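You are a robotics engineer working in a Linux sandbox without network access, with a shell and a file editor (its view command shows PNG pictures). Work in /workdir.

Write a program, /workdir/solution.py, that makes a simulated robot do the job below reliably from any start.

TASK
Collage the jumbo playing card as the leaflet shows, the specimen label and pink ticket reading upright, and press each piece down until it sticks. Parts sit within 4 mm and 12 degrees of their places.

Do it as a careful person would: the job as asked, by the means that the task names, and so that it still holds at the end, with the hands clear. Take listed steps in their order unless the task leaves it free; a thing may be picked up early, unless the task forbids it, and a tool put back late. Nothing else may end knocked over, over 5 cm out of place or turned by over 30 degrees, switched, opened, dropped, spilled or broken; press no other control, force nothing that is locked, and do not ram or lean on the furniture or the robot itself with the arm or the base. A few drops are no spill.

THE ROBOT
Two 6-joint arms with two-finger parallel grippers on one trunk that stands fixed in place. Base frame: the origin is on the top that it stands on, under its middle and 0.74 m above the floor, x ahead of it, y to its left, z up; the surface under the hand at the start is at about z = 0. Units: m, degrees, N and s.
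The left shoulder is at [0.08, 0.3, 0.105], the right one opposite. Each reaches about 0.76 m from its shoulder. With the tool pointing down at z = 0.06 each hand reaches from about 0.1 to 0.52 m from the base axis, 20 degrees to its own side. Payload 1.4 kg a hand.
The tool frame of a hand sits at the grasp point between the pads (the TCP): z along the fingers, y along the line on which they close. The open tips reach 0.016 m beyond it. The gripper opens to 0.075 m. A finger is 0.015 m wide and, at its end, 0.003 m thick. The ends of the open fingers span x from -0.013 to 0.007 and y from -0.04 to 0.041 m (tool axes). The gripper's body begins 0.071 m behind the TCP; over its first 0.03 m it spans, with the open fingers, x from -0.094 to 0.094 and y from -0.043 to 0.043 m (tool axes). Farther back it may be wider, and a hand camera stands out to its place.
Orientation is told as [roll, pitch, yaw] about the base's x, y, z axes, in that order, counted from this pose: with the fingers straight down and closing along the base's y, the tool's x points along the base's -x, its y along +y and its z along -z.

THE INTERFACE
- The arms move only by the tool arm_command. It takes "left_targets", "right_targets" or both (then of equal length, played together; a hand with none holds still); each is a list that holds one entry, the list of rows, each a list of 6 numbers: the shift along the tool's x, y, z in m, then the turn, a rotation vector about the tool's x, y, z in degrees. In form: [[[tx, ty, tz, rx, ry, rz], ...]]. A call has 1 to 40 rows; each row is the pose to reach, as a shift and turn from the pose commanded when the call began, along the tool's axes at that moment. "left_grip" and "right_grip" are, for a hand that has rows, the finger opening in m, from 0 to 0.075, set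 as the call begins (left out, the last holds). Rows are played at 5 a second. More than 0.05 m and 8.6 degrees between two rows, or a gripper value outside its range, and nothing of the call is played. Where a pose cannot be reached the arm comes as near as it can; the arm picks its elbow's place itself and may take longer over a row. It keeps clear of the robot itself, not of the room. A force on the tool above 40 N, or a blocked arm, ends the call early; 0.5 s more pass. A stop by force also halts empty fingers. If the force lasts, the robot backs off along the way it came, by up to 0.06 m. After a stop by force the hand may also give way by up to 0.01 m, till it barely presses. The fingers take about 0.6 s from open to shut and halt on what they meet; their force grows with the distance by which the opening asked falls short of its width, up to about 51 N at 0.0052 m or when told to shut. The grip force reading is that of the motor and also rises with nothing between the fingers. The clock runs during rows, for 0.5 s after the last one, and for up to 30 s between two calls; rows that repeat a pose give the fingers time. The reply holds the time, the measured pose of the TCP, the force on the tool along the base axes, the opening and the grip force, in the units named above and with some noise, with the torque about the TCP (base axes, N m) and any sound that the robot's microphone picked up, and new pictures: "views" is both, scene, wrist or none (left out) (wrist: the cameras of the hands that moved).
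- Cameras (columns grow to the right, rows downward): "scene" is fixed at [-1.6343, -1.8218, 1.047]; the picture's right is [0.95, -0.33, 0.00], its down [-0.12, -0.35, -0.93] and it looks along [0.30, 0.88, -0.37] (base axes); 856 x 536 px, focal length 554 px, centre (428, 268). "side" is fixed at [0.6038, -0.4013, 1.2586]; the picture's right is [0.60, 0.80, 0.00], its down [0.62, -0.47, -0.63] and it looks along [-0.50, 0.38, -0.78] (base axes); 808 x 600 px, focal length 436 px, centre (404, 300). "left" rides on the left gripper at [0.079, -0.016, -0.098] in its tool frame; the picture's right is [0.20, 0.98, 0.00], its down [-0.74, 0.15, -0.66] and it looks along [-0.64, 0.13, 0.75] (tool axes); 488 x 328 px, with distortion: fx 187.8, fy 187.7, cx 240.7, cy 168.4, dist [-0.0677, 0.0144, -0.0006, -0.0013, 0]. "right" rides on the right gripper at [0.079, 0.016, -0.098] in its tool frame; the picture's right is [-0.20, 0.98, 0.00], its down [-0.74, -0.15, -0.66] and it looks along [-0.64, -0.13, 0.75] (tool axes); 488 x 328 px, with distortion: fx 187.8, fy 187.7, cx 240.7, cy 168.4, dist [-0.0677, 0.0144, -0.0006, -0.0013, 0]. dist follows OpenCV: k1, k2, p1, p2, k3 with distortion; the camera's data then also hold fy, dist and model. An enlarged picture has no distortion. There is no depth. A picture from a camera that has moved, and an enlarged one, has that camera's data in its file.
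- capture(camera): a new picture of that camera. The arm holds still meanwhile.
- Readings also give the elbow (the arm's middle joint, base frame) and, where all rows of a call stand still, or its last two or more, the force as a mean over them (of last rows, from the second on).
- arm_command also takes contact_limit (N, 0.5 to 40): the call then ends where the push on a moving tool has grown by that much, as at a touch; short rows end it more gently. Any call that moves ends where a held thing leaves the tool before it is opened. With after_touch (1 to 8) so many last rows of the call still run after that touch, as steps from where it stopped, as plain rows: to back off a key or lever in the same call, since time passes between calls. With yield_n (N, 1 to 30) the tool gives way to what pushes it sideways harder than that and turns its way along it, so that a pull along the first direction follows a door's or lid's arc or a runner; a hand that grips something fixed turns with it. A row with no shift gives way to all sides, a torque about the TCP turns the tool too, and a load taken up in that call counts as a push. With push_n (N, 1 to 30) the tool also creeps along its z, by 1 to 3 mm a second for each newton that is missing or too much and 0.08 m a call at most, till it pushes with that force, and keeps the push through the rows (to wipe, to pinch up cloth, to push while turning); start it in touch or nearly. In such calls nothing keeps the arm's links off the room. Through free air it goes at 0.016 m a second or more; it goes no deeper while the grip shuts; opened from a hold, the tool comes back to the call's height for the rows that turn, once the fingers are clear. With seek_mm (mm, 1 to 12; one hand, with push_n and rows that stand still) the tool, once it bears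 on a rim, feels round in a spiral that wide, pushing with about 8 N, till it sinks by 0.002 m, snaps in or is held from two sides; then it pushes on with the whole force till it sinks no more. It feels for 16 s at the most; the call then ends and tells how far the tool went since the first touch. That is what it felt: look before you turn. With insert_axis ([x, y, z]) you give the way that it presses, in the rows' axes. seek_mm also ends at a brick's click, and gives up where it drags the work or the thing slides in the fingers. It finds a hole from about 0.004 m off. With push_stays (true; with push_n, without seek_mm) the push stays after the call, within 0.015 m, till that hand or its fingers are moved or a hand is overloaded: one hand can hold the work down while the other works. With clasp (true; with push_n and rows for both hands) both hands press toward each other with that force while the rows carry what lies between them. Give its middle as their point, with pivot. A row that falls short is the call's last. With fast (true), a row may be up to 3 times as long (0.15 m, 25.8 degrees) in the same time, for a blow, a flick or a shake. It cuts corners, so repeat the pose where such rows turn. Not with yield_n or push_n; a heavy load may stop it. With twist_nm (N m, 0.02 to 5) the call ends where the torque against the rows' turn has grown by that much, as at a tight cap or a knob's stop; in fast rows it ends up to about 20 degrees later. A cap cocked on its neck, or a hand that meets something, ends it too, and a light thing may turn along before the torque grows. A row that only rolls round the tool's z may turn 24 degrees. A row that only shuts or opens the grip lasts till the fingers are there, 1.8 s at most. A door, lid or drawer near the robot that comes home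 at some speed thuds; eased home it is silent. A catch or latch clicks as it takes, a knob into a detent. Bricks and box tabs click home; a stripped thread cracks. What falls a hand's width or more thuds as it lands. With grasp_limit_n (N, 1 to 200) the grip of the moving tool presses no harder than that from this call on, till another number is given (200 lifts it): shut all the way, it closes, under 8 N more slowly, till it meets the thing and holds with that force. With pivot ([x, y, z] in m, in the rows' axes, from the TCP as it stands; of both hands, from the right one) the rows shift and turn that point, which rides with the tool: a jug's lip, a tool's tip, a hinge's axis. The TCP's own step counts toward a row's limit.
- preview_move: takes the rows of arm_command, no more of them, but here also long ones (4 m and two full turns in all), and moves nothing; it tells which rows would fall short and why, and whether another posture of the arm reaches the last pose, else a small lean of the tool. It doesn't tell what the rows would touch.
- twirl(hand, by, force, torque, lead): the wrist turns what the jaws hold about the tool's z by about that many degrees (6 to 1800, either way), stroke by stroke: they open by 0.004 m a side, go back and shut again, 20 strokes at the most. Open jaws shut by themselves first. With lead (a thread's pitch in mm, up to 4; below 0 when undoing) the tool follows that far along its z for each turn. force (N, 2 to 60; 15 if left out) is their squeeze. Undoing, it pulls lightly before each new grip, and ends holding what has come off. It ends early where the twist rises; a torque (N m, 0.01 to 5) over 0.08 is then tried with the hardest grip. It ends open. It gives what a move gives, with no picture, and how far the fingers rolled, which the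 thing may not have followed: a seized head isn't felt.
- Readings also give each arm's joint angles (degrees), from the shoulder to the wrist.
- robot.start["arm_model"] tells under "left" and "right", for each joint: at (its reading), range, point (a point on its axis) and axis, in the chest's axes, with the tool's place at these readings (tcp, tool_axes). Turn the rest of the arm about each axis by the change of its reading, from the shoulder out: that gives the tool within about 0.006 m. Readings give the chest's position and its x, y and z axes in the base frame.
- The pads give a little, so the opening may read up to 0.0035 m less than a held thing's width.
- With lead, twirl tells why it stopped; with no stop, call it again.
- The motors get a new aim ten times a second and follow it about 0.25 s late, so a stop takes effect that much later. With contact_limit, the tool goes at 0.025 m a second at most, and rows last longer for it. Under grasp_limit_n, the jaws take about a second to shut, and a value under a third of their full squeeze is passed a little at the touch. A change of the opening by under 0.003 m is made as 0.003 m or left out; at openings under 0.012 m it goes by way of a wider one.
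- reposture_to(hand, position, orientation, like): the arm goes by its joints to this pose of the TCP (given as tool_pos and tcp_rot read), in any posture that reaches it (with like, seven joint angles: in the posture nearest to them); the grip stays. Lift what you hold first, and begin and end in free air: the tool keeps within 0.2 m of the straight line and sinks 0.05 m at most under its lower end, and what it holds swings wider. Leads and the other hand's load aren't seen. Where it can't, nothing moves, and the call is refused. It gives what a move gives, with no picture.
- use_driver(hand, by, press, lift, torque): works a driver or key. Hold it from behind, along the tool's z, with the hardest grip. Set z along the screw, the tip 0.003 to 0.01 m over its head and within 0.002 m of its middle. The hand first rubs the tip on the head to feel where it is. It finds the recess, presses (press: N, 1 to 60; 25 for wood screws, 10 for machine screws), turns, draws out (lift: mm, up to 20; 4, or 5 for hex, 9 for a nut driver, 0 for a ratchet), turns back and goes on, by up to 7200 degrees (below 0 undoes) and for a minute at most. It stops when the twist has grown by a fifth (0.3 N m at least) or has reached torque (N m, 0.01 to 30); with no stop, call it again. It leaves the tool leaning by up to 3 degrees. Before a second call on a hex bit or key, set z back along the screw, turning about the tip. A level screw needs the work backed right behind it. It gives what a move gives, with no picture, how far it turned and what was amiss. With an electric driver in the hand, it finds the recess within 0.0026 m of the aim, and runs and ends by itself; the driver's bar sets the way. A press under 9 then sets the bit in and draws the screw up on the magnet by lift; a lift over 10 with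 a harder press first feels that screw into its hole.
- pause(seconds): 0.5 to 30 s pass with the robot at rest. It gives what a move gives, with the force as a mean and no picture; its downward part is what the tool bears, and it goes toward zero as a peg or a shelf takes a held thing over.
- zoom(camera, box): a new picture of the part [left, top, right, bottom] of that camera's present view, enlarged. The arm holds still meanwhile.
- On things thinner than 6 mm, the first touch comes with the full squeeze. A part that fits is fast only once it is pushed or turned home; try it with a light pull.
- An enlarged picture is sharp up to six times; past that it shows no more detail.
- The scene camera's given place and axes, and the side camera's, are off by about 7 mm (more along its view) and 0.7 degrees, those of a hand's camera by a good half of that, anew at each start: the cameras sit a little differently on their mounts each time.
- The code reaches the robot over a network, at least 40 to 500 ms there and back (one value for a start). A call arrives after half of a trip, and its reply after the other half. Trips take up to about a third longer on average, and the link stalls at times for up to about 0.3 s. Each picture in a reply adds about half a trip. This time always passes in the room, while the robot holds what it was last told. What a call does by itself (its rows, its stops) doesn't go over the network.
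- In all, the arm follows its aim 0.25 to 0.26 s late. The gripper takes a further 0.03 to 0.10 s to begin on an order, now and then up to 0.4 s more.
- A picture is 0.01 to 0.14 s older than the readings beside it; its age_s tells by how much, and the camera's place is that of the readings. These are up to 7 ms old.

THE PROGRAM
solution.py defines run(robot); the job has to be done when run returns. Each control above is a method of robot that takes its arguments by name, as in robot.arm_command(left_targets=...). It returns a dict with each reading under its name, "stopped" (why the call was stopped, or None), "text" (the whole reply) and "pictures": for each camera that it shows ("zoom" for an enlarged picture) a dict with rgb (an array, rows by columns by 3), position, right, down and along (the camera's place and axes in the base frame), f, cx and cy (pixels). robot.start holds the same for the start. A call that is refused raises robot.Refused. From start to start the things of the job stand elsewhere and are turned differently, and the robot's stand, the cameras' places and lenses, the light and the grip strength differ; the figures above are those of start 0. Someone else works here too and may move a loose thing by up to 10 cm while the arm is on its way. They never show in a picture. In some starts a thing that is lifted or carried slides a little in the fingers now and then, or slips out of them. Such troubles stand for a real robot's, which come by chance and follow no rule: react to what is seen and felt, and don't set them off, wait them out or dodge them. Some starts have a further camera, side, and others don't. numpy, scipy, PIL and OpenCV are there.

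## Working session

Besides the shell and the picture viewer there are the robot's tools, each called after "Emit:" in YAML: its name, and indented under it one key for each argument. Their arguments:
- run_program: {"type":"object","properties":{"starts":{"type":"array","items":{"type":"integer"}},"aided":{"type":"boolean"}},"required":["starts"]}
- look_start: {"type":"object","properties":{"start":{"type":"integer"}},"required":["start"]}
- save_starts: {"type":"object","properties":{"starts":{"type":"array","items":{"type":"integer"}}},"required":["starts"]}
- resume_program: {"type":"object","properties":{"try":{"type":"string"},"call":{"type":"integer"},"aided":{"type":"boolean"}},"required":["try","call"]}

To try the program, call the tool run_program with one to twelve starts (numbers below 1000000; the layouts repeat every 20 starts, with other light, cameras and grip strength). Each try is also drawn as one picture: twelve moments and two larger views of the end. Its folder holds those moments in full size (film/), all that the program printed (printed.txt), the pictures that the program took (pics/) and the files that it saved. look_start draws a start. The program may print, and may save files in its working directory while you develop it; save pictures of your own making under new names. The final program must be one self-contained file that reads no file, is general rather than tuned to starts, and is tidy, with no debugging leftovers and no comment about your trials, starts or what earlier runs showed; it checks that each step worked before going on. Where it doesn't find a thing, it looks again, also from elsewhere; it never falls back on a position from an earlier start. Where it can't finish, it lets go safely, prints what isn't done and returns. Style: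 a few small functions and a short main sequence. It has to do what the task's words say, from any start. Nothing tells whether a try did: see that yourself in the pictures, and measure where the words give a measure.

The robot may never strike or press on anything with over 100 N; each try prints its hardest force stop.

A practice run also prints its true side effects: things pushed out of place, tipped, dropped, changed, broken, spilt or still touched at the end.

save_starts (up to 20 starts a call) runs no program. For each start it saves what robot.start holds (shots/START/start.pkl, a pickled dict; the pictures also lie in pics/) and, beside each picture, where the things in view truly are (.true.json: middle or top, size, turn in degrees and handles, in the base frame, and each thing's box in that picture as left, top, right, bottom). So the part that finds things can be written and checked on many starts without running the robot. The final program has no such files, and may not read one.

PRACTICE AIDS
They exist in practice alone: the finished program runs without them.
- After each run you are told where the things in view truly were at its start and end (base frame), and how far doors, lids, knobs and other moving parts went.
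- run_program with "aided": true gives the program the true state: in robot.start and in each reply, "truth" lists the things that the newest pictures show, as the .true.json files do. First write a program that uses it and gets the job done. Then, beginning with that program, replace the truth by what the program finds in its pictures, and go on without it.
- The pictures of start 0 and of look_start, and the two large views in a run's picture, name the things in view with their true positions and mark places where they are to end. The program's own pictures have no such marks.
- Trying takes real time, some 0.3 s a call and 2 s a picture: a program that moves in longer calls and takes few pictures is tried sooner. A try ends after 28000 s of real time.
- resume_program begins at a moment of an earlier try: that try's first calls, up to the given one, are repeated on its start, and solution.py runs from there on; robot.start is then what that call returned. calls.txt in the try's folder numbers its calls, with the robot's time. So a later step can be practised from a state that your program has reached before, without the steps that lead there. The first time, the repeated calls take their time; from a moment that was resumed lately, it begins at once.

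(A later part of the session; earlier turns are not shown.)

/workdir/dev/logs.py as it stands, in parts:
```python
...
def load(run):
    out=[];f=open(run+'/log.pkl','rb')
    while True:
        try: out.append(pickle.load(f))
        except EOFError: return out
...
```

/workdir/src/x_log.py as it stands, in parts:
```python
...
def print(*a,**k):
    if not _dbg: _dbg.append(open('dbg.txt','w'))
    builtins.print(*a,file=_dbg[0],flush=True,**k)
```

```bash
cd /workdir; cat src/b_arm.py
```

```text
# The hand frame lies between the ends of the fingers: z up, y along the closing line.
HAND = pose((-1 * MM, 0, 16 * MM), (0, np.pi, 0))
JOINTS = [0, 1, 3, 4, 5, 6]
WIDE = 0.075


class Arm:
    """An arm and its camera. Poses are those of the hand frame, with heights counted from the card's face."""

    def __init__(self, robot, side):
        self.robot, self.side, self.reply = robot, side, robot.start
        model, chest = robot.start["arm_model"][side], np.array(robot.start["chest position"])
        self.rest = np.array(model["at"])[JOINTS] * DEG
        self.low, self.high = np.array(model["range"])[JOINTS].T * DEG
        self.points = np.array(model["point"])[JOINTS] + chest
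        self.axes = np.array(model["axis"])[JOINTS]
        self.axes /= norm(self.axes, axis=1, keepdims=True)
        self.home = pose(model["tcp"] + chest, turn_of(np.array(model["tool_axes"]).T)) @ HAND
        self.friction = np.array([[0.5, 1.1, 0.7, 0.55, 0.6, 0.6], [0.5, 1.4, 0.8, 0.6, 0.6, 0.6]]) * DEG
        self.error = flat(z=-0.01)
        self.q = self.rest
        self.aim = self.read()
        self.lens = robot.start["pictures"][side]
        self.given_mount = self.mount = inv(self.aim) @ camera_pose(self.lens)
        self.card = None

    def forward(self, q):
        """The read pose and the Jacobian at these joint angles."""
        T, axes, points = np.eye(4), [], []
        for axis, point, angle in zip(self.axes, self.points, q - self.rest):
            axes.append(T[:3, :3] @ axis)
            points.append(apply(T, point))
            T = T @ turned(np.eye(4), axis * angle, point)
        T = T @ self.home
        return T, np.vstack([np.cross(axes, T[:3, 3] - points).T, np.transpose(axes)])

    def solve(self, goal):
        """Joint angles for a read pose, and how far they keep from their limits."""
        q = self.rest
        for _ in range(30):
            T, J = self.forward(q)
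            step = np.linalg.solve(J.T @ J + 1e-5 * np.eye(6), J.T @ offset(T, goal))
            q = q + step * min(1, 0.5 / (abs(step).max() + 1e-9))
            if abs(step).max() < 1e-4:
                return q, min(*(q - self.low), *(self.high - q))
        return q, -np.pi

    def room(self, goal):
        return self.solve(goal @ inv(self.error))[1]

    def reach(self, goal):
        """Joint angles for the goal, with the fingers leaning outward where the wrist needs it."""
        across = np.cross(goal[:3, 3] - self.points[0], (0, 0, 1))
        for lean in np.arange(0, 40, 2) * DEG:
            q, room = self.solve(turned(goal, across / norm(across) * lean, goal[:3, 3]) @ inv(self.error))
            if room > 2 * DEG:
                return q
        raise Trouble("out of reach")

    def read(self):
        turn = Rotation.from_euler("xyz", self.reply[self.side + "_tcp_rot"], degrees=True).as_rotvec()
        return pose(self.reply[self.side + "_tool_pos"], turn) @ pose(turn=(0, np.pi, 0)) @ HAND

    def hand(self):
        return self.read() @ self.error

    def opening(self):
        return self.reply[self.side + "_width"]

    def play(self, poses, opening=None, **options):
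        steps = [HAND @ inv(self.aim) @ T @ inv(HAND) for T in poses]
        options[self.side + "_targets"] = [[[*D[:3, 3], *turn_of(D) / DEG] for D in steps]]
        if opening is not None:
            options[self.side + "_grip"] = min(opening, WIDE)
        self.reply = self.robot.arm_command(**options)
        cut_short = self.reply["stopped"] or "out of reach" in self.reply["text"]
        if cut_short: print("CUT", self.reply["stopped"], self.reply["text"])  #DEV
        self.aim = self.read() if cut_short else poses[-1]
        self.q = self.solve(self.read())[0]

    def grip(self, opening, force=10):
        self.play([self.aim] * 6, opening, grasp_limit_n=force)

    def go(self, goal, opening=None, pace=20 * MM):
        """Moves by the joints, each aimed ahead by its friction, which is learnt on the way."""
        start, end = self.q, self.reach(goal)
        way = np.sign(end - start) * (abs(end - start) > 0.08 * DEG)
        ahead = way * np.where(way > 0, *self.friction)
        count = int(max(2, norm(offset(self.hand(), goal)[:3]) / pace + 1, abs(end - start).max() / (4 * DEG) + 1))
        path = [*np.linspace(start, end, min(count, 38) + 1)[1:] + ahead, end + ahead]
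        path.append(end + (self.friction[0] - self.friction[1]) / 2)
        self.play([self.forward(q)[0] for q in path], opening)
        short = np.clip((end - self.q) * way, -0.4 * DEG, 0.4 * DEG)
        self.friction = np.clip(self.friction + 0.3 * short * [way > 0, way < 0], 0, 2 * DEG)

    def is_at(self, goal, slack):
        gap = offset(self.hand(), goal)
        return norm(gap[:2]) < slack and abs(gap[2]) < 1.2 * slack and norm(gap[3:]) < 2.5 * DEG

    def settle(self, goal, slack):
        for _ in range(8):
            self.go(goal, pace=6 * MM)
            if self.is_at(goal, slack):
                break

    def look(self, points=None):
        """A view that holds these points, or else all that the camera sees."""
        size = np.array(self.lens["rgb"].shape[1::-1])
        middle, half = size / 2, size / 2
        if points is not None:
            rays = apply(inv(self.hand() @ self.mount), points)
            rays = np.clip(rays[:, :2] / rays[:, 2:], -1.5, 1.5)
            spread = np.sum(rays ** 2, axis=1, keepdims=True)
            rays *= 1 + self.lens["dist"][0] * spread + self.lens["dist"][1] * spread ** 2
            pixels = rays * self.lens["f"] + (self.lens["cx"], self.lens["cy"])
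            half = half * np.clip((np.ptp(pixels, axis=0) / size).max(), 1 / 6, 1)
            middle = np.clip((pixels.min(0) + pixels.max(0)) / 2, half, size - half)
        picture = self.robot.zoom(camera=self.side, box=[*middle - half, *middle + half])["pictures"]["zoom"]
        hand = camera_pose(picture) @ inv(self.given_mount) @ self.error
        return View(picture, hand, self.mount, [apply(hand, solid) for solid in finger_solids(self.opening())])

    def find_mount(self):
        """Fits the camera's true place on the hand to the outline of the open fingers."""
        solids = finger_solids(self.opening())
        view = self.look(apply(self.hand(), np.vstack(solids[::2]) * 1.15))
        grey = cv2.GaussianBlur(view.rgb.max(axis=2), (0, 0), 0.7)
        dark = grey < (np.percentile(grey, 8) + np.percentile(grey, 60)) / 2
        contours = cv2.findContours(dark.astype(np.uint8), cv2.RETR_EXTERNAL, cv2.CHAIN_APPROX_NONE)[0]
        edge = np.vstack([contour[::4, 0] for contour in contours if cv2.contourArea(contour) > 2000]).astype(float)
        edge = edge[np.all((edge > 2) & (edge < np.array(grey.shape[::-1]) - 3), axis=1)]

        def misfit(change):
            view.camera = self.given_mount @ pose(change[:3] * MM, change[3:] * DEG)
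            hulls = [cv2.convexHull(view.project(solid).astype(np.float32)) for solid in solids]
            inside = [max(cv2.pointPolygonTest(hull, point, True) for hull in hulls) - 0.5 for point in edge]
            return np.r_[inside, change[3:] * 4]

        change = np.zeros(6)
        for tolerance in (10, 3, 1):
            change = least_squares(misfit, change, lambda x: approx_fprime(x, misfit, 0.02), loss="cauchy",
                                   f_scale=tolerance, max_nfev=15).x
        fits = np.mean(abs(misfit(change)) < 1.5) > 0.6
        print("mount", self.side, change, np.mean(abs(misfit(change)) < 1.5))  #DEV
        if fits:
            self.mount = view.camera
        return fits

    def level(self, view, card):
        """Corrects the hand's pose so that the card as seen lies level at height 0. Gives that correction."""
        fix = turned(np.eye(4), np.cross(card[:3, 2], (0, 0, 1)), view.hand[:3, 3])
        fix = raised(fix, -(fix @ card)[2, 3])
        self.error = self.error @ inv(view.hand) @ fix @ view.hand
        self.card = fix @ card
        return fix
```

```bash
cd /workdir; cat src/e_job.py src/x_log.py src/x_t3.py src/x_t4.py
```

```text
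TRAVEL = 30 * MM
BITE = 3.5 * MM
# Where a hand looks from (x, y toward its own side), and where it waits.
LOOKOUTS = [(0.32, 0.08), (0.22, 0.08), (0.22, 0.24), (0.36, 0.24), (0.3, 0.38), (0.42, 0.08)]
WAITING = (0.3, 0.44)


def station(arm, spot, height=0.09):
    return flat(spot[0], spot[1] * (1 if arm.side == "left" else -1), height)


def surround(part, T, margin):
    """Corners of a box round the part."""
    return apply(T, np.array([(1, 1, 0), (-1, 1, 0), (-1, -1, 0), (1, -1, 0)]) * [*part.size / 2 + margin, 0])


def travel(arm, goal, opening=None):
    """Up to the travelling height, across, and down to the goal."""
    here = arm.hand()
    if norm(offset(here, goal)[:2]) > 10 * MM:
        if here[2, 3] < TRAVEL - 5 * MM:
            arm.go(raised(here, TRAVEL - here[2, 3]), pace=8 * MM)
        if goal[2, 3] < TRAVEL - 5 * MM:
            arm.go(raised(goal, TRAVEL - goal[2, 3]), opening)
    arm.go(goal, opening)


def rest(arm):
    goal = station(arm, WAITING)
    if norm(offset(arm.hand(), goal)[:3]) > 0.03:
        travel(arm, goal, WIDE)


class Collage:
    def __init__(self, robot):
        self.arms = [Arm(robot, "left"), Arm(robot, "right")]
        self.card, *self.parts = unpack_kit()
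        self.stuck = [(self.card, np.eye(4))]

    def use(self, arm):
        for other in self.arms:
            if other is not arm:
                rest(other)

    def spot(self, arm, view, part):
        """Looks for the part anywhere in a wide view and makes sure with a close one. Gives its pose or None."""
        eye, scale = view.camera[:3, 3], min(0.9 / MM, 14 / part.radius)
        middle = flat(eye[0] + 0.08, eye[1], 8 * MM * (part is not self.card))
        turns = all_turns(part, scale)[:1 if part.alike > 2 else None]
        known = [apply(arm.card @ other.pose, other.solid) for other in self.parts if other.pose is not None]
        if arm.card is not None:
            known += [apply(arm.card @ at, other.solid) for other, at in self.stuck if other.art is part.art]
        view.hiders, fingers = view.hiders + known, view.hiders
        found = search(view, middle, [(part, np.eye(4))], 0.17, turns, scale, rim=1.5 * MM)
        view.hiders = fingers
        if found and found[0][0] > 0.6:
            guess = found[0][1]
            likeness, T = identify(arm.look(surround(part, guess, 12 * MM)), part, guess, 10 * MM)
            print("  spot", part.name, "%.2f %.2f" % (found[0][0], likeness), T[:3, 3] * 1e3, round(yaw_of(T) / DEG, 1), round(tilt_of(T) / DEG, 1))  #DEV
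            if likeness > 0.75 and abs(T[2, 3]) < 0.03:
                return T
        return None

    def find_card(self, arm):
        self.use(arm)
        for spot in LOOKOUTS * 2:
            travel(arm, station(arm, spot), WIDE)
            if arm.mount is arm.given_mount and not arm.find_mount():
                continue
            view = arm.look()
            card = self.spot(arm, view, self.card)
            if card is not None:
                arm.level(view, card)
                print("card", arm.side, arm.card[:3, 3] * 1e3, yaw_of(arm.card) / DEG, "error", arm.error[:3, 3] * 1e3, turn_of(arm.error) / DEG)  #DEV
                return
        raise Trouble("the playing card is not to be seen")

    def survey(self, parts):
        """Looks from one place after another until these parts are found."""
        for arm in self.arms:
            for spot in LOOKOUTS[:4]:
                missing = [part for part in parts if part.pose is None]
                if not missing:
                    return
                self.use(arm)
                travel(arm, station(arm, spot), WIDE)
                view = arm.look()
                for part in missing:
                    T = self.spot(arm, view, part)
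                    if T is not None:
                        part.pose = inv(arm.card) @ T

    def plan(self, part):
        """Chooses the arm, the hand's pose in the part's frame, and the opening that the part fills."""
        options = []
        for arm in self.arms:
            far = norm((arm.card @ part.pose)[:2, 3] - arm.points[0, :2])
            for angle, flip, lean in itertools.product(part.grips, (0, 180), (0, 6, -6, 12, -12, 18, -18)):
                hold = flat(yaw=(angle + flip - 90) * DEG)
                low, high = np.sort(apply(inv(hold), part.outline)[:, 1])[[0, -1]]
                hold = hold @ pose((0, (low + high) / 2, -BITE), (0, lean * DEG, 0))
                cost = abs(lean) + 30 * far + abs(yaw_of(arm.card @ part.place @ hold)) * 2
                options.append((cost, arm, hold, high - low))
        options.sort(key=lambda option: option[0])
        for needed in (7 * DEG, 2.5 * DEG):
            for _, arm, hold, width in options:
                ends = [arm.card @ at @ hold for at in (part.place, part.pose)]
                if all(arm.room(raised(end, up)) > needed for end in ends for up in (12 * MM, 0)):
                    return arm, hold, width
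        raise Trouble("out of reach")

    def see_loose(self, arm, part, first=False):
        guess = arm.card @ part.pose
        view = arm.look(surround(part, guess, (25 if first else 5) * MM))
        if first:
            likeness, T = identify(view, part, guess, 25 * MM)
            LAST.append(round(float(likeness), 2))  #DEV
            T = T if likeness > GOOD else None
        else:
            T = track(view, guess, [(part, np.eye(4))], tilt=1 * DEG)
        if T is None:
            part.pose = None
            raise Trouble("it is not where it lay")
        print("   loose", LAST[-1], T[:3, 3] * 1e3, "%.1f" % (yaw_of(T) / DEG), "tilt %.1f" % (tilt_of(T) / DEG))  #DEV
        if tilt_of(T) < 4 * DEG:
            T = flat(*T[:3, 3], yaw_of(T))
        part.pose = inv(arm.card) @ T
        return T

    def pick(self, arm, part, hold, width):
        self.use(arm)
        travel(arm, raised(arm.card @ part.pose @ hold, 22 * MM), width + 20 * MM)
        arm.settle(raised(self.see_loose(arm, part, first=True) @ hold, 8 * MM), 2 * MM)
        for _ in range(5):
            goal = self.see_loose(arm, part) @ hold
            print("   pick gap", offset(arm.hand(), goal)[:3] * 1e3)  #DEV
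            if arm.is_at(goal, 1.2 * MM):
                break
            arm.settle(goal, 0.9 * MM)
        else:
            raise Trouble("the hand does not get to it")
        arm.grip(0)
        print("   grip", arm.opening() * 1e3, width * 1e3, arm.reply[arm.side + "_gripper_force"])  #DEV
        held = inv(arm.hand()) @ arm.card @ part.pose
        held[1, 3] = inv(hold)[1, 3]
        if not width - 4.5 * MM < arm.opening() < width + 2.5 * MM:
            raise Trouble("the grip missed")
        return held

    def see_both(self, arm, part, guess, reach=6 * MM):
        """Looks at the collage and at a part near it. Gives the part's pose or None."""
        view = arm.look(np.vstack([surround(part, guess, 12 * MM), surround(part, arm.card @ part.place, 12 * MM),
                                   apply(arm.card @ part.place, np.array([(-1, -1, 0), (1, 1, 0), (1, -1, 0), (-1, 1, 0)]) * 0.028)]))
        T = track(view, guess, [(part, np.eye(4))], reach)
        if T is not None:
            view.hiders.append(apply(T, part.solid))
        card = track(view, arm.card, self.stuck, 15 * MM)
        if card is None:
            raise Trouble("the card is not where it lay")
        old = arm.card  #DEV
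        fix = arm.level(view, card)
        print("   both", LAST[-2:], "card moved", offset(old, arm.card)[[0, 1, 5]] * [1e3, 1e3, 57.3], "fix", offset(view.hand, fix @ view.hand)[2:5] * [1e3, 57.3, 57.3], end=" ")  #DEV
        return None if T is None else fix @ T

    def floor(self, points):
        """The greatest height of the collage near these points of the card frame."""
        return max(at[2, 3] for part, at in self.stuck for point in apply(inv(at), points)[:, :2]
                   if part is self.card
                   or cv2.pointPolygonTest(part.outline[:, :2].astype(np.float32), point, True) > -2 * MM)

    def lay(self, arm, part, held):
        """Carries the held part to its place and lets go of it just above."""
        tips = np.array([(x, side * (arm.opening() / 2 + y), 0)
                         for x in (-6 * MM, 0, 6 * MM) for y in (1 * MM, 4 * MM, 7 * MM) for side in (1, -1)])
        travel(arm, raised(arm.card @ part.place @ inv(held), 20 * MM))
        for step in range(7):
            T = self.see_both(arm, part, arm.hand() @ held)
            if T is None:
                raise Trouble("it slipped out of the fingers")
            held = inv(arm.hand()) @ T
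            goal = part.place @ inv(held)
            ends = apply(goal, tips)
            lift = max(0, self.floor(ends) - ends[:, 2].min()) + 1.6 * MM
            goal = raised(arm.card @ goal, lift)
            print("held", held[:3, 3] * 1e3, turn_of(held) / DEG, "lift %.1f" % (lift * 1e3), "gap", offset(arm.hand(), goal)[:3] * 1e3)  #DEV
            if arm.is_at(goal, 0.9 * MM):
                break
            arm.settle(raised(goal, 5 * MM) if step == 0 else goal, 2 * MM if step == 0 else 0.7 * MM)
        arm.grip(arm.opening() + 9 * MM)
        arm.go(raised(arm.hand(), 14 * MM), pace=4 * MM)

    def check(self, arm, part):
        arm.grip(WIDE)
        T = self.see_both(arm, part, arm.card @ part.place)
        if T is None:
            raise Trouble("it is not in its place")
        part.pose = inv(arm.card) @ T
        gap = offset(part.place, part.pose)
        print("\n   CHECK", part.name, gap[:3] * 1e3, gap[3:] / DEG)  #DEV
        return gap

    def press(self, arm, part, force=20):
        top = arm.card @ part.pose
        goal = flat(*top[:3, 3], yaw_of(arm.hand()))
        arm.go(raised(goal, 6 * MM), 0)
        arm.grip(0, 30)
        arm.settle(raised(goal, 1.5 * MM), 1 * MM)
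        touch = arm.aim
        for depth in np.arange(1, 12) * 6 * MM:
            arm.play([raised(touch, -depth + 3 * MM)] + [raised(touch, -depth)] * 3)
            push = np.array(arm.reply[arm.side + "_wrist_force"])
            print("   press %2.0f" % (depth * 1e3), push, offset(goal, arm.hand())[:3] * 1e3, offset(goal, arm.hand())[3:] / DEG, [l for l in arm.reply["text"].split("\n") if "ound" in l or "hear" in l])  #DEV
            if push[2] > force:
                break
        arm.play([arm.aim] * 10)
        arm.play([raised(touch, -depth * share) for share in (0.75, 0.5, 0.25, 0)])
        arm.go(raised(goal, 15 * MM), pace=5 * MM)
import pickle
np.set_printoptions(precision=1,suppress=True,linewidth=200)
class Log:
    def __init__(s,robot):
        s.robot=robot; s.start=robot.start; s.Refused=robot.Refused; s.n=0; s.f=open('log.pkl','wb'); s.tag=''
        s.put('start',{},robot.start)
    def put(s,name,kw,r):
        r=dict(r); r['pictures']={c:{k:v for k,v in p.items() if k!='rgb'} for c,p in r.get('pictures',{}).items()}
        pickle.dump((s.n,s.tag,name,kw,r),s.f); s.f.flush(); s.n+=1
    def __getattr__(s,name):
        def call(**kw):
            r=getattr(s.robot,name)(**kw); s.put(name,kw,r); return r
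        return call
import builtins
_dbg=[]
def print(*a,**k):
    if not _dbg: _dbg.append(open('dbg.txt','w'))
    builtins.print(*a,file=_dbg[0],flush=True,**k)
def run(robot):
    robot=Log(robot)
    c=Collage(robot)
    for arm in c.arms: c.find_card(arm)
    c.survey(c.parts)
    for part in c.parts[:3]:
        robot.tag=part.name
        arm,hold,width=c.plan(part); print(part.name,arm.side,turn_of(hold)/DEG,'call',robot.n)
        held=c.pick(arm,part,hold,width)
        c.lay(arm,part,held); c.check(arm,part); c.press(arm,part); c.check(arm,part)
        c.stuck.append((part,part.pose)); part.pose=None
    for a in c.arms: rest(a)
PCS={'card':(0,0),'sky':(0.07,0.14),'strip':(0.07,0.23),'lace':(-0.1,0.165),'spec':(-0.035,0.14),'pink':(-0.035,0.22),'num':(-0.075,0.28),'finch':(0.085,-0.124),'corn':(0.085,-0.205),'leaf1':(-0.1,-0.195),'leaf2':(-0.1,-0.125),'wing':(-0.005,-0.125),'white':(-0.005,-0.195),'yellow':(-0.005,-0.26)}
def run(robot):
    robot=Log(robot); c=Collage(robot)
    P=dict(zip(['card','sky','lace','strip','pink','spec','leaf1','leaf2','corn','finch','wing','num','white','yellow'],[c.card]+c.parts))
    B=[t for t in robot.start['truth'] if 'card' in t['name']][0]; print(B); B=np.array(B['centre'])[:2]
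    for arm in c.arms:
        c.use(arm); sg=1 if arm.side=='left' else -1
        for x,y in[(0.45,0.27),(0.34,0.27),(0.22,0.27),(0.22,0.08),(0.34,0.08),(0.44,0.08)]:
            robot.tag='go'; travel(arm,station(arm,(x,y),0.11),WIDE); arm.play([arm.aim]*2)
            robot.tag='wide'; arm.look()
            if y>0.2 or x<0.3: robot.tag='fing'; arm.look(apply(arm.hand(), np.vstack(finger_solids(0.075)[::2]) * 1.15))
        poses={'left':[(-0.06,0.2,0),(-0.02,0.25,0),(0.02,0.18,0),(0.1,0.19,0),(-0.05,0.17,-80),(0.03,0.04,0),(-0.01,0.02,0)],
               'right':[(-0.055,-0.16,0),(-0.075,-0.16,0),(0.035,-0.16,0),(0.035,-0.23,0),(0.12,-0.165,0),(-0.06,-0.15,85),(0.0,-0.2,85),(0.0,-0.12,85),(0.03,-0.2,-50),(0.05,-0.01,0)]}[arm.side]
        for dx,dy,yaw in poses:
            robot.tag='go'; travel(arm,flat(B[0]+dx,B[1]+dy,0.032,yaw*DEG),WIDE); arm.play([arm.aim]*4)
            robot.tag='near'; v=arm.look()
            for n,(x,y) in PCS.items():
                T=flat(B[0]+x,B[1]+y,0.01*(n!='card'),0 if n=='num' else -90*DEG); u=v.project(T[:3,3]); d=norm(T[:3,3]-v.camera[:3,3])
                if d<0.225 and 10<u[0]<478 and 12<u[1]<230 and Plan(v,T,0.005,1000).clear.mean()>0.9:
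                    robot.tag=n; arm.look(surround(P[n],T,0.012))
    for a in c.arms: rest(a)
```

View /workdir/start0/pics/000_side.png

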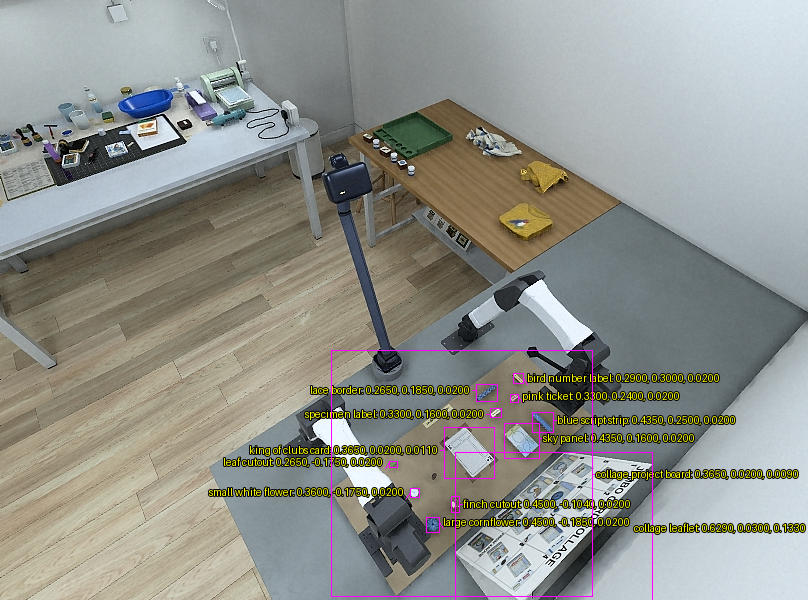

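```bash
cd /workdir/dev; cat ds.py ba1.py mkatlas.py show.py logs.py; ls ../runs
```

```text
import vis,time,pickle,sys,glob,os
import S
from S import *
np.set_printoptions(precision=2,suppress=True,linewidth=200)
NAMES=['card','sky','lace','strip','pink','spec','leaf1','leaf2','corn','finch','wing','num','white','yellow']
P=dict(zip(NAMES,unpack_kit()))
RUNS={'013_start0':(.365,.02),'013_start11':(.315,.02),'013_start5':(.365,-.03),'013_start10':(.315,.07)}
def data(run):
    """tag, side, picture, read hand, given mount, opening"""
    L=vis.load('../runs/'+run); st=L[0][4]
    gm={s:inv(vis.read(st,s)@HAND)@camera_pose(st['pictures'][s]) for s in('left','right')}
    for n,t,c,p,r in vis.pics('../runs/'+run):
        if n: yield t,c,p,camera_pose(p)@inv(gm[c]),gm[c],r[c+'_width']
def mkview(p,hand,mount,w): return View(p,hand,mount,[apply(hand,s) for s in finger_solids(w)])
from ds import *
S.PRINT_SCALE=6/MM
TP,FIN=pickle.load(open(sys.argv[1],'rb'))
for n in NAMES:
    P[n].art=TP[n].astype('f') if n!='card' or 'tp6' not in sys.argv[1] else cv2.resize(P[n].art,None,fx=2,fy=2,interpolation=cv2.INTER_CUBIC)
old=pickle.load(open('st.pkl','rb')) if os.path.exists('st.pkl') else None
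ST=[];obs=[];rs=np.random.RandomState(0);V=[]
for run,B in RUNS.items():
    for t,c,p,hand,gm,w in data(run):
        if t=='near': ST.append(dict(run=run,side=c,C=np.eye(4) if old is None else old[len(ST)]['C'],o=hand[:3,3]))
        if t not in P: continue
        v=mkview(p,hand,gm,w+0.003); k=len(ST)-1; T0=ST[k]['C']@vis.true_pose(t,B)
        if old is None:
            s,T=0,T0; f=search(v,T0,[(P[t],np.eye(4))],0.02,np.array([-6,-3,0,3,6])*DEG,min(16/P[t].radius,v.sharpness(T0)),1*MM)
            if f: T0=f[0][1]
        s,T=refine(v,T0,[(P[t],np.eye(4))],5*DEG); s,T=refine(v,T,[(P[t],np.eye(4))],5*DEG)
        if s<0.78: print('bad',run,k,t,round(s,2)); continue
        Q=np.array([(1,0,0),(-1,0,0),(0,1,0),(0,-1,0),(.7,.7,0),(-.7,.7,0),(.7,-.7,0),(-.7,-.7,0)])*[*P[t].size*0.33,0]
        u=v.project(apply(T,Q)); ok=(u[:,0]>0)&(u[:,0]<488)&(u[:,1]>0)&(u[:,1]<327)
        Q=Q[ok]; u=u[ok]; obs.append((k,t,v.camera,v.lens,vis.true_pose(t,B),Q,u)); V.append((v,s))
cams=sorted({(s['run'],s['side']) for s in ST}); nS=len(ST); nP=len(NAMES)
def res1(o,d,h,fs):
    k,t,C,K,Tt,Q,u=o; Q=Q.copy(); Q[:,:2]+=Q[:,:2]@h[:4].reshape(2,2)+h[4:]
    X=apply(inv(C)@corr(k,d)@Tt,Q); X[:,:2]*=1+fs; X=X@K.T; return (X[:,:2]/X[:,2:]-u).ravel()
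def corr(k,d): return pose(d[:3])@turned(np.eye(4),d[3:],ST[k]['o'])@ST[k]['C']
x=np.zeros(6*nS+6*nP+len(cams)); sig=np.r_[np.tile([.01]*3+[.05]*3,nS),np.tile([.03]*4+[.0002]*2,nP),[float(sys.argv[3])]*len(cams)]
for it in range(7):
    H=np.diag(1/sig**2); g=-x/sig**2; R=[]
    for o in obs:
        k,t=o[:2]; idx=np.r_[6*k+np.arange(6),6*nS+6*NAMES.index(t)+np.arange(6),6*nS+6*nP+cams.index((ST[k]['run'],ST[k]['side']))]
        f=lambda y:res1(o,y[:6],y[6:12],y[12]); r=f(x[idx]); J=approx_fprime(x[idx],f,1e-7); R.append(np.sqrt(np.mean(r**2)))
        w=1/0.3**2/(1+(R[-1]/max(0.6,100/4**it))**2); H[np.ix_(idx,idx)]+=w*J.T@J; g[idx]-=w*J.T@r
    x+=np.linalg.solve(H,g)
print('median rms px',np.median(R),'90%',np.percentile(R,90),len(obs)); print('f',x[-len(cams):]*100)
for k in range(nS): ST[k]['C']=corr(k,x[6*k:6*k+6]); ST[k]['n']=sum(o[0]==k for o in obs)
new={}
for i,n in enumerate(NAMES):
    h=x[6*nS+6*i:6*nS+6*i+6]; sel=[j for j,o in enumerate(obs) if o[1]==n]
    print('%-7s'%n,len(sel),h[:4]*100,h[4:]*1e3,'rms %.2f'%np.median([R[j] for j in sel]),'like %.2f'%np.median([V[j][1] for j in sel]))
    acc=0;wt=0; Hh,Ww=TP[n].shape[:2]
    for j in sel:
        v=V[j][0]; k=obs[j][0]; T=ST[k]['C']@obs[j][4]
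        if R[j]>0.7 or ST[k]['n']<3: continue
        G=vis.grid(Ww/6000,Hh/6000,1/6000); u=v.project(apply(T,G)).astype('f')
        im=cv2.remap(v.rgb,u,None,cv2.INTER_CUBIC,borderMode=cv2.BORDER_REPLICATE)
        clear=np.ones(v.rgb.shape[:2],np.uint8)
        for s in v.hiders: cv2.fillConvexPoly(clear,cv2.convexHull(v.project(s).round().astype(np.int32)),0)
        m=cv2.remap(cv2.erode(clear,np.ones((25,25)),borderValue=0),u,None,cv2.INTER_NEAREST).astype('f')
        face=vis.fill(FIN if n=='finch' else vis.outline(n),G); face=cv2.erode(face.astype('f'),np.ones((5,5)))
        if (m*face).sum()<500: continue
        ref=TP[n].astype('f') if n!='card' else np.zeros_like(im)+[200,200,195]
        sg=25 if n!='card' else 30
        gain=vis.mblur(ref,m*face,sg)/(vis.mblur(im,m*face,sg)+1); gain=np.where(gain>0.05,gain,1).clip(0.3,4)
        ray=v.camera[:3,3]-T[:3,3]; w=(v.sharpness(T)*ray[2]/norm(ray))**4*(1-np.mean(im[face*m>0].max(1)>252))**3+1e-9
        m=cv2.GaussianBlur(m,(0,0),3)*m; acc=acc+im*gain*(m*w)[...,None]; wt=wt+m*w
    new[n]=np.where(wt[...,None]>0,acc/(wt[...,None]+1e-20),TP[n]).astype('f')
pickle.dump(ST,open('st.pkl','wb')); pickle.dump((new,FIN),open(sys.argv[2],'wb'))
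from vis import *
import sys,base64,textwrap
TP,FIN=pickle.load(open(sys.argv[1],'rb')); Q=int(sys.argv[2])
ORDER=['card','sky','lace','strip','pink','spec','leaf2','corn','finch','wing','num','white','yellow']
board=np.array([150,130,100.])
def clean(n):
    im=TP[n].astype('f').copy(); w,h=OBJ[n][4:]; G=grid(w+.004,h+.004,1/6000)
    m=fill(FIN if n=='finch' else outline(n),G).astype('f')
    if n=='card':
        im=cv2.warpAffine(im,np.array([[1,0,1.5],[0,1,1.8]]),im.shape[1::-1],borderMode=cv2.BORDER_REPLICATE)
        g=im.mean(2); ok=(cv2.erode(m,np.ones((9,9)))>0)&(G[...,1]>-0.0505)
        bg=cv2.dilate(cv2.GaussianBlur(g,(0,0),1.5),np.ones((25,25))); bg=mblur(np.dstack([bg]*3),ok.astype('f'),10)[...,0]
        r=np.clip(g/np.maximum(bg,1)*1.04,0,1); r[~ok]=1; r=np.where(r>0.93,1,r/0.93)
        line=np.zeros(g.shape,np.uint8); o=np.array([[-40,-48],[40,-48],[40,-60],[-40,-60]])*6
        cv2.polylines(line,[np.round(np.c_[(g.shape[1]-1)/2+o[:,0],(g.shape[0]-1)/2-o[:,1]]*16).astype(np.int32)],True,255,2,cv2.LINE_AA,4)
        line=cv2.GaussianBlur(line.astype('f')/255,(0,0),0.8)
        r=np.where(G[...,1]>-0.0505,r,1-0.6*line); im=r[...,None]*np.array([200,200,195.])
    if n=='white':
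        g=im[...,:1]*0.6+im[...,1:2]*0.4; mu=g[cv2.erode(m,np.ones((9,9)))>0].mean(); im=np.clip(np.array([215,222,232.])+(np.maximum(g-mu,-35))*np.array([2.6,2.2,1.7]),0,255)
    m=cv2.GaussianBlur(m,(0,0),0.8)[...,None]
    inner=cv2.erode(m[...,0],np.ones((4,4)))>0.9
    im=np.where(inner[...,None],im,mblur(im,inner.astype('f'),2.5))
    return im*m+board*(1-m)
cells=[cv2.resize(clean(n),None,fx=.5,fy=.5,interpolation=cv2.INTER_AREA) for n in ORDER]
H=max(c.shape[0] for c in cells)
A=np.hstack([np.vstack([c,np.zeros((H-c.shape[0],c.shape[1],3))+board]) for c in cells]).clip(0,255).round().astype(np.uint8)
ok,buf=cv2.imencode('.webp',A[...,::-1],[cv2.IMWRITE_WEBP_QUALITY,Q]); s=base64.b64encode(buf.tobytes()).decode()
print(A.shape,len(buf),len(s)//116+1,'lines')
open('../src/z_atlas.py','w').write('\n\n# The prints of the kit side by side, in the order of KIT, as a WebP picture.\nPRINTS = """\n'+'\n'.join(textwrap.wrap(s,116))+'\n"""\n')
D=cv2.imdecode(buf,1); cv2.imwrite('/tmp/a.png',cv2.resize(np.vstack([D[:,:800],np.pad(D[:130,800:],((0,0),(0,1600-D.shape[1]),(0,0)))]),None,fx=1.9,fy=1.9,interpolation=cv2.INTER_CUBIC))
import sys,glob,cv2,numpy as np
fs=sorted(glob.glob('/workdir/runs/%s*/pics/*.png'%sys.argv[1])); idx=eval(sys.argv[2]); ims=[]
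fs=[f for f in fs if '/000_' not in f]
for i in idx:
    im=cv2.resize(cv2.imread(fs[i]),(488,327)); cv2.putText(im,fs[i].split('/')[-1][:-4]+' #%d'%(i%len(fs)),(4,14),0,0.5,(0,0,255),1); ims.append(im)
while len(ims)%3: ims.append(ims[0]*0)
cv2.imwrite('/tmp/a.png',np.vstack([np.hstack(ims[i:i+3]) for i in range(0,len(ims),3)])); print(len(fs))
import pickle,glob,json,cv2,os
from kin import *
np.set_printoptions(precision=4,suppress=True,linewidth=220)
def load(run):
    out=[];f=open(run+'/log.pkl','rb')
    while True:
        try: out.append(pickle.load(f))
        except EOFError: return out
def read(r,s): return pose(r[s+'_tool_pos'],rpy(*r[s+'_tcp_rot']))
def qread(r,s): return np.array(r[s+'_joint angles'])[J]
def pics(run):
    """(call, tag, side, pic, last reading)"""
    L=load(run); files=sorted(glob.glob(run+'/pics/*.png')); out=[]; last=L[0][4]; it=[f for f in files if not os.path.basename(f).startswith('000')]
    for n,tag,name,kw,r in L:
        if 'left_tool_pos' in r: last=r
        for c,p in r['pictures'].items():
            if n==0: f=run+f'/pics/000_{c}.png'
            else:
                f=[x for x in it if x.endswith(f'_{c}.png')][0]; it.remove(f)
            p=dict(p); p['rgb']=cv2.imread(f)[...,::-1].copy()
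            out.append((n,tag,kw.get('camera',c),p,last))
    return out
002_start1
003_start14
004_start14
005_start14
006_start11
007_start16
007_start19
008_start4
009_start16
009_start2
010_start16
010_start2
011_start16
011_start2
012_start16
013_start0
013_start10
013_start11
013_start5
```

```bash
cd /workdir/dev; cat vis.py; python - <<'E'
import pickle,numpy as np,cv2
TP,FIN=pickle.load(open('tp7.pkl','rb'))
for n in TP: print(n,TP[n].shape)
A=np.zeros((900,1500,3),np.uint8)
def put(n,x,y): 
    im=TP[n].clip(0,255).astype(np.uint8); A[y:y+im.shape[0],x:x+im.shape[1]]=im
put('card',0,0);put('sky',540,0);put('strip',910,0);put('lace',540,540);put('pink',1040,0);put('spec',1240,0);put('leaf1',1040,110);put('leaf2',1240,110);put('corn',1040,220);put('finch',1270,220);put('wing',1060,460);put('num',1220,460);put('white',1060,580);put('yellow',1260,580)
cv2.imwrite('/tmp/a.png',A[...,::-1])
E
```

```text
from logs import *
def campose(pic):
    R=np.c_[pic['right'],pic['down'],pic['along']]
    return pose(pic['position'],Rot.from_matrix(R).as_matrix())
def pix(pic,P):
    x=P[...,0]/np.maximum(P[...,2],1e-3); y=P[...,1]/np.maximum(P[...,2],1e-3)
    if 'dist' in pic:
        k1,k2,p1,p2,k3=pic['dist']; r2=np.minimum(x*x+y*y,4); g=1+k1*r2+k2*r2*r2
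        x,y=x*g+2*p1*x*y+p2*(r2+2*x*x), y*g+p1*(r2+2*y*y)+2*p2*x*y
    return np.stack([pic['cx']+pic['f']*x+OFF,pic['cy']+pic.get('fy',pic['f'])*y+OFF],-1)
OFF=-0.5
def grid(w,h,res):
    W,H=int(round(w/res)),int(round(h/res))
    X,Y=np.meshgrid((np.arange(W)-(W-1)/2)*res,((H-1)/2-np.arange(H))*res)
    return np.stack([X,Y,0*X],-1)
def apply(T,P): return P@T[:3,:3].T+T[:3,3]
def rectify(pic,T,G,interp=cv2.INTER_LINEAR):
    """T: object in camera frame"""
    uv=pix(pic,apply(T,G)).astype(np.float32)
    res=G[0,1,0]-G[0,0,0]; s=pic['f']*res/T[2,3]
    im=pic['rgb'].astype(np.float32)
    if s>1.2: im=cv2.GaussianBlur(im,(0,0),0.4*s)
    h,w=im.shape[:2]
    ok=(uv[...,0]>0)&(uv[...,0]<w-1)&(uv[...,1]>0)&(uv[...,1]<h-1)
    return cv2.remap(im,uv,None,interp,borderMode=cv2.BORDER_REPLICATE),ok
def Rz(d): return Rot.from_euler('z',d,degrees=True).as_matrix()
# name: board x, y, top z, yaw, w, h
OBJ={'card':(0,0,.012,-90,.085,.124),'sky':(0.07,0.14,.022,-90,.056,.084),'strip':(0.07,0.23,.022,-90,.015,.069),'lace':(-0.1,0.165,.022,-90,.08,.012),'spec':(-0.035,0.14,.022,-90,.034,.013),'pink':(-0.035,0.22,.022,-90,.026,.013),'num':(-0.075,0.28,.022,0,.038,.012),
 'finch':(0.085,-0.124,.022,-90,.031,.032),'corn':(0.085,-0.205,.022,-90,.033,.033),'leaf1':(-0.1,-0.195,.022,-90,.025,.012),'leaf2':(-0.1,-0.125,.022,-90,.025,.012),'wing':(-0.005,-0.125,.022,-70,.02,.012),'white':(-0.005,-0.195,.022,-90,.023,.023),'yellow':(-0.005,-0.26,.022,-90,.013,.013)}
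def true_pose(n,B):
    x,y,z,yaw=OBJ[n][:4]; return pose([B[0]+x,B[1]+y,z],Rz(yaw))
inv=np.linalg.inv
def mblur(x,m,s):
    a=cv2.GaussianBlur(x*m[...,None],(0,0),s,borderType=cv2.BORDER_CONSTANT); b=cv2.GaussianBlur(m,(0,0),s,borderType=cv2.BORDER_CONSTANT)
    return a/(b[...,None]+1e-4)
def detail(im,m,s):
    x=np.sqrt(im+8)
    a=mblur(x,m,s); b=mblur(x,m,3.5*s)
    return (a-b)/(b+1e-3)
def normal_eq(pic,T,tpl,mask,G,s):
    im,ok=rectify(pic,T,G); m=(mask&ok).astype(np.float32)
    if m.sum()<30: return None
    res=G[0,1,0]-G[0,0,0]
    a=detail(im,m,s/res); b=detail(tpl,m,s/res)
    sel=cv2.erode(m,np.ones((3,3)),borderValue=0)>0
    if sel.sum()<30: return None
    a/=a[sel].std(); b/=b[sel].std(); c=(a+b)/2
    gx=np.gradient(c,axis=1)[sel]/res; gy=-np.gradient(c,axis=0)[sel]/res
    P=G[sel]; ray=P-inv(T)[:3,3]
    g=np.stack([gx,gy,-(gx*ray[:,:1]+gy*ray[:,1:2])/ray[:,2:]],-1)
    Jm=np.concatenate([g,np.cross(P[:,None],g)],-1).reshape(-1,6)
    r=(b-a)[sel]; w=np.repeat(1/(1+(r**2).mean(1)/0.5),3); r=r.ravel()
    k=(res/max(s,res))**2/3/12
    return k*(Jm.T*w)@Jm,k*(Jm.T*w)@r,(a*b)[sel].mean()
def skew(v): return np.cross(np.eye(3),v)
def adj(T):
    A=np.zeros((6,6)); A[:3,:3]=A[3:,3:]=T[:3,:3]; A[:3,3:]=skew(T[:3,3])@T[:3,:3]; return A
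def expm(d): return pose(d[:3],rotv(d[3:]))
def outline(n,step=200):
    w,h=OBJ[n][4:]; t=np.linspace(0,2*np.pi,step,endpoint=False)
    if n in('corn','white','yellow','leaf1','leaf2','wing'): return np.c_[w/2*np.cos(t),h/2*np.sin(t)]
    r={'card':.005,'spec':.0025,'num':.003,'pink':.001}.get(n,.0002)
    return np.c_[np.sign(np.cos(t+1e-9))*(w/2-r)+r*np.cos(t),np.sign(np.sin(t+1e-9))*(h/2-r)+r*np.sin(t)]
def fill(poly,G):
    res=G[0,1,0]-G[0,0,0]; m=np.zeros(G.shape[:2],np.uint8)
    cv2.fillPoly(m,[np.round(np.c_[poly[:,0]-G[0,0,0],G[0,0,1]-poly[:,1]]/res*16).astype(np.int32)],1,shift=4); return m>0
card (768, 534, 3)
sky (528, 360, 3)
lace (96, 504, 3)
strip (438, 114, 3)
pink (102, 180, 3)
spec (102, 228, 3)
leaf1 (96, 174, 3)
leaf2 (96, 174, 3)
corn (222, 222, 3)
finch (216, 210, 3)
wing (96, 144, 3)
num (96, 252, 3)
white (162, 162, 3)
yellow (102, 102, 3)
```

View /tmp/a.png

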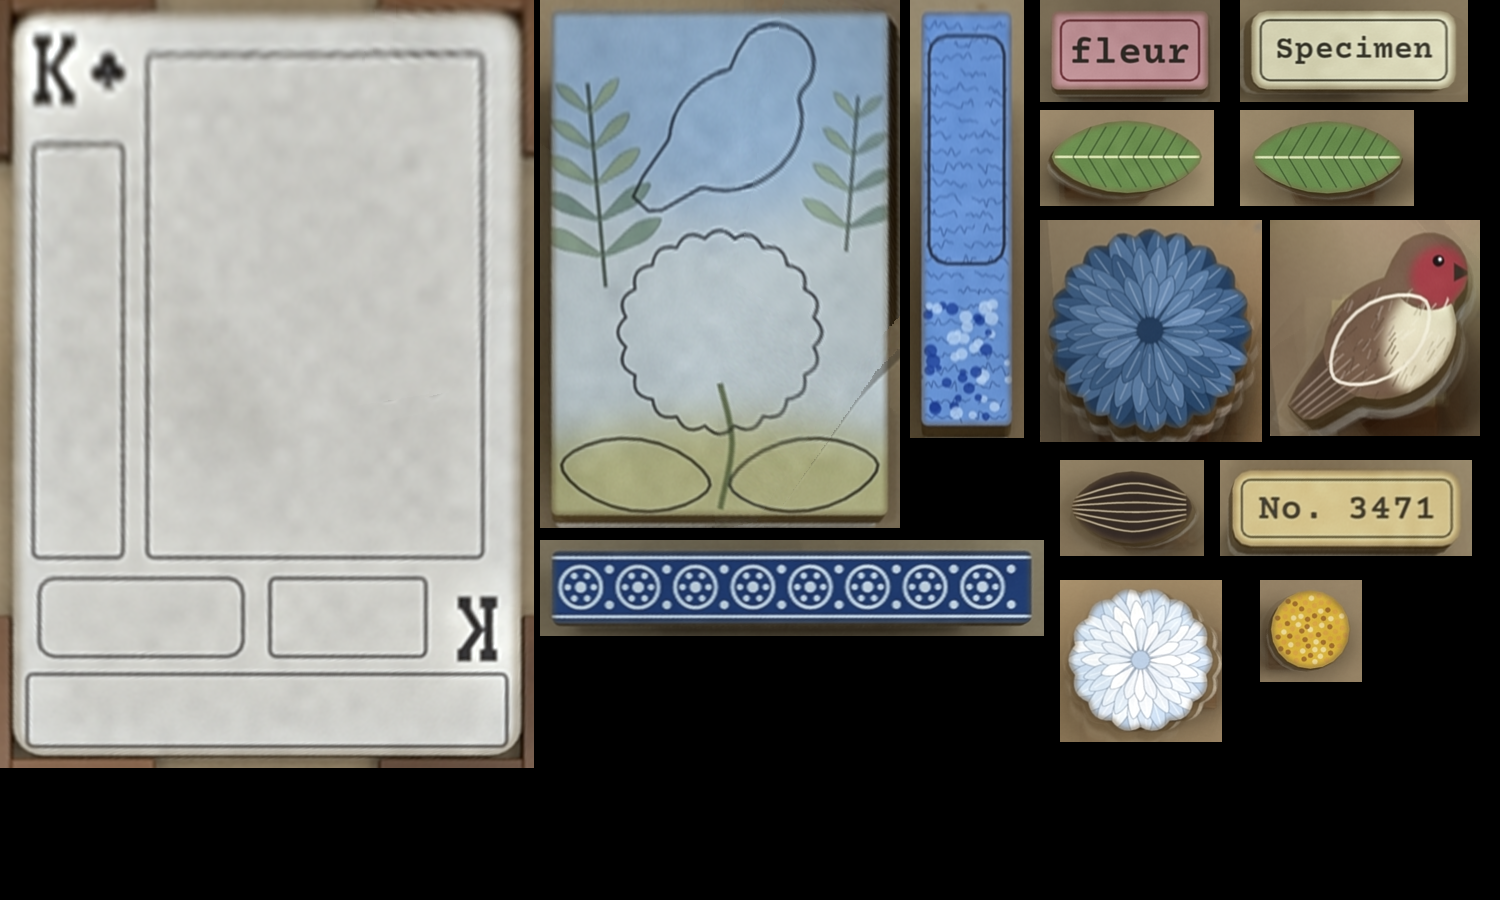

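```bash
cd /workdir/dev; python ba1.py tp7.pkl tp8.pkl 0.01 2>&1 | tail -30; cat ../runs/012_start16/dbg.txt | tail -30; python show.py 012 "[-6,-5,-4,-3,-2,-1]"
```

```text
bad 013_start11 19 strip 0.57
bad 013_start11 22 card 0.77
bad 013_start11 31 white 0
bad 013_start5 39 sky 0.78
bad 013_start5 43 finch 0.69
bad 013_start10 53 strip 0.49
bad 013_start10 56 sky 0.62
median rms px 0.07531816556935261 90% 0.1966870229237417 258
f [-0.    0.04  0.03  0.06  0.05  0.09  0.04 -0.17]
card    15 [-0.   -0.09 -0.03  0.02] [0.06 0.04] rms 0.10 like 0.99
sky     13 [ 0.08  0.09 -0.02  0.05] [0.02 0.02] rms 0.04 like 0.98
lace    10 [ 0.04 -0.02 -0.03  0.23] [ 0.01 -0.06] rms 0.07 like 0.99
strip   12 [ 0.04 -0.01 -0.02  0.1 ] [-0.02  0.02] rms 0.03 like 1.00
pink    16 [ 0.02  0.   -0.03  0.15] [-0.01 -0.03] rms 0.05 like 1.00
spec    20 [0.14 0.05 0.21 0.23] [ 0.03 -0.02] rms 0.09 like 1.00
leaf1   20 [-0.01 -0.02 -0.15 -0.78] [-0.07  0.03] rms 0.18 like 0.99
leaf2   16 [-0.07 -0.03 -0.02  0.01] [-0.07  0.06] rms 0.19 like 0.99
corn    24 [-0.05 -0.02  0.11  0.01] [ 0.04 -0.02] rms 0.05 like 0.99
finch   23 [-0.12 -0.09  0.13  0.07] [0.09 0.  ] rms 0.06 like 0.99
wing    34 [-0.25 -0.07  0.07 -0.14] [0.03 0.04] rms 0.10 like 0.99
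num     12 [0.05 0.02 0.01 0.02] [-0.05  0.02] rms 0.05 like 1.00
white   31 [-0.09 -0.09  0.08 -0.11] [-0.03 -0.  ] rms 0.08 like 0.98
yellow  12 [ 0.07 -0.06  0.07  0.03] [-0.03 -0.04] rms 0.09 like 1.00
49cat: ../runs/012_start16/dbg.txt: No such file or directory
```

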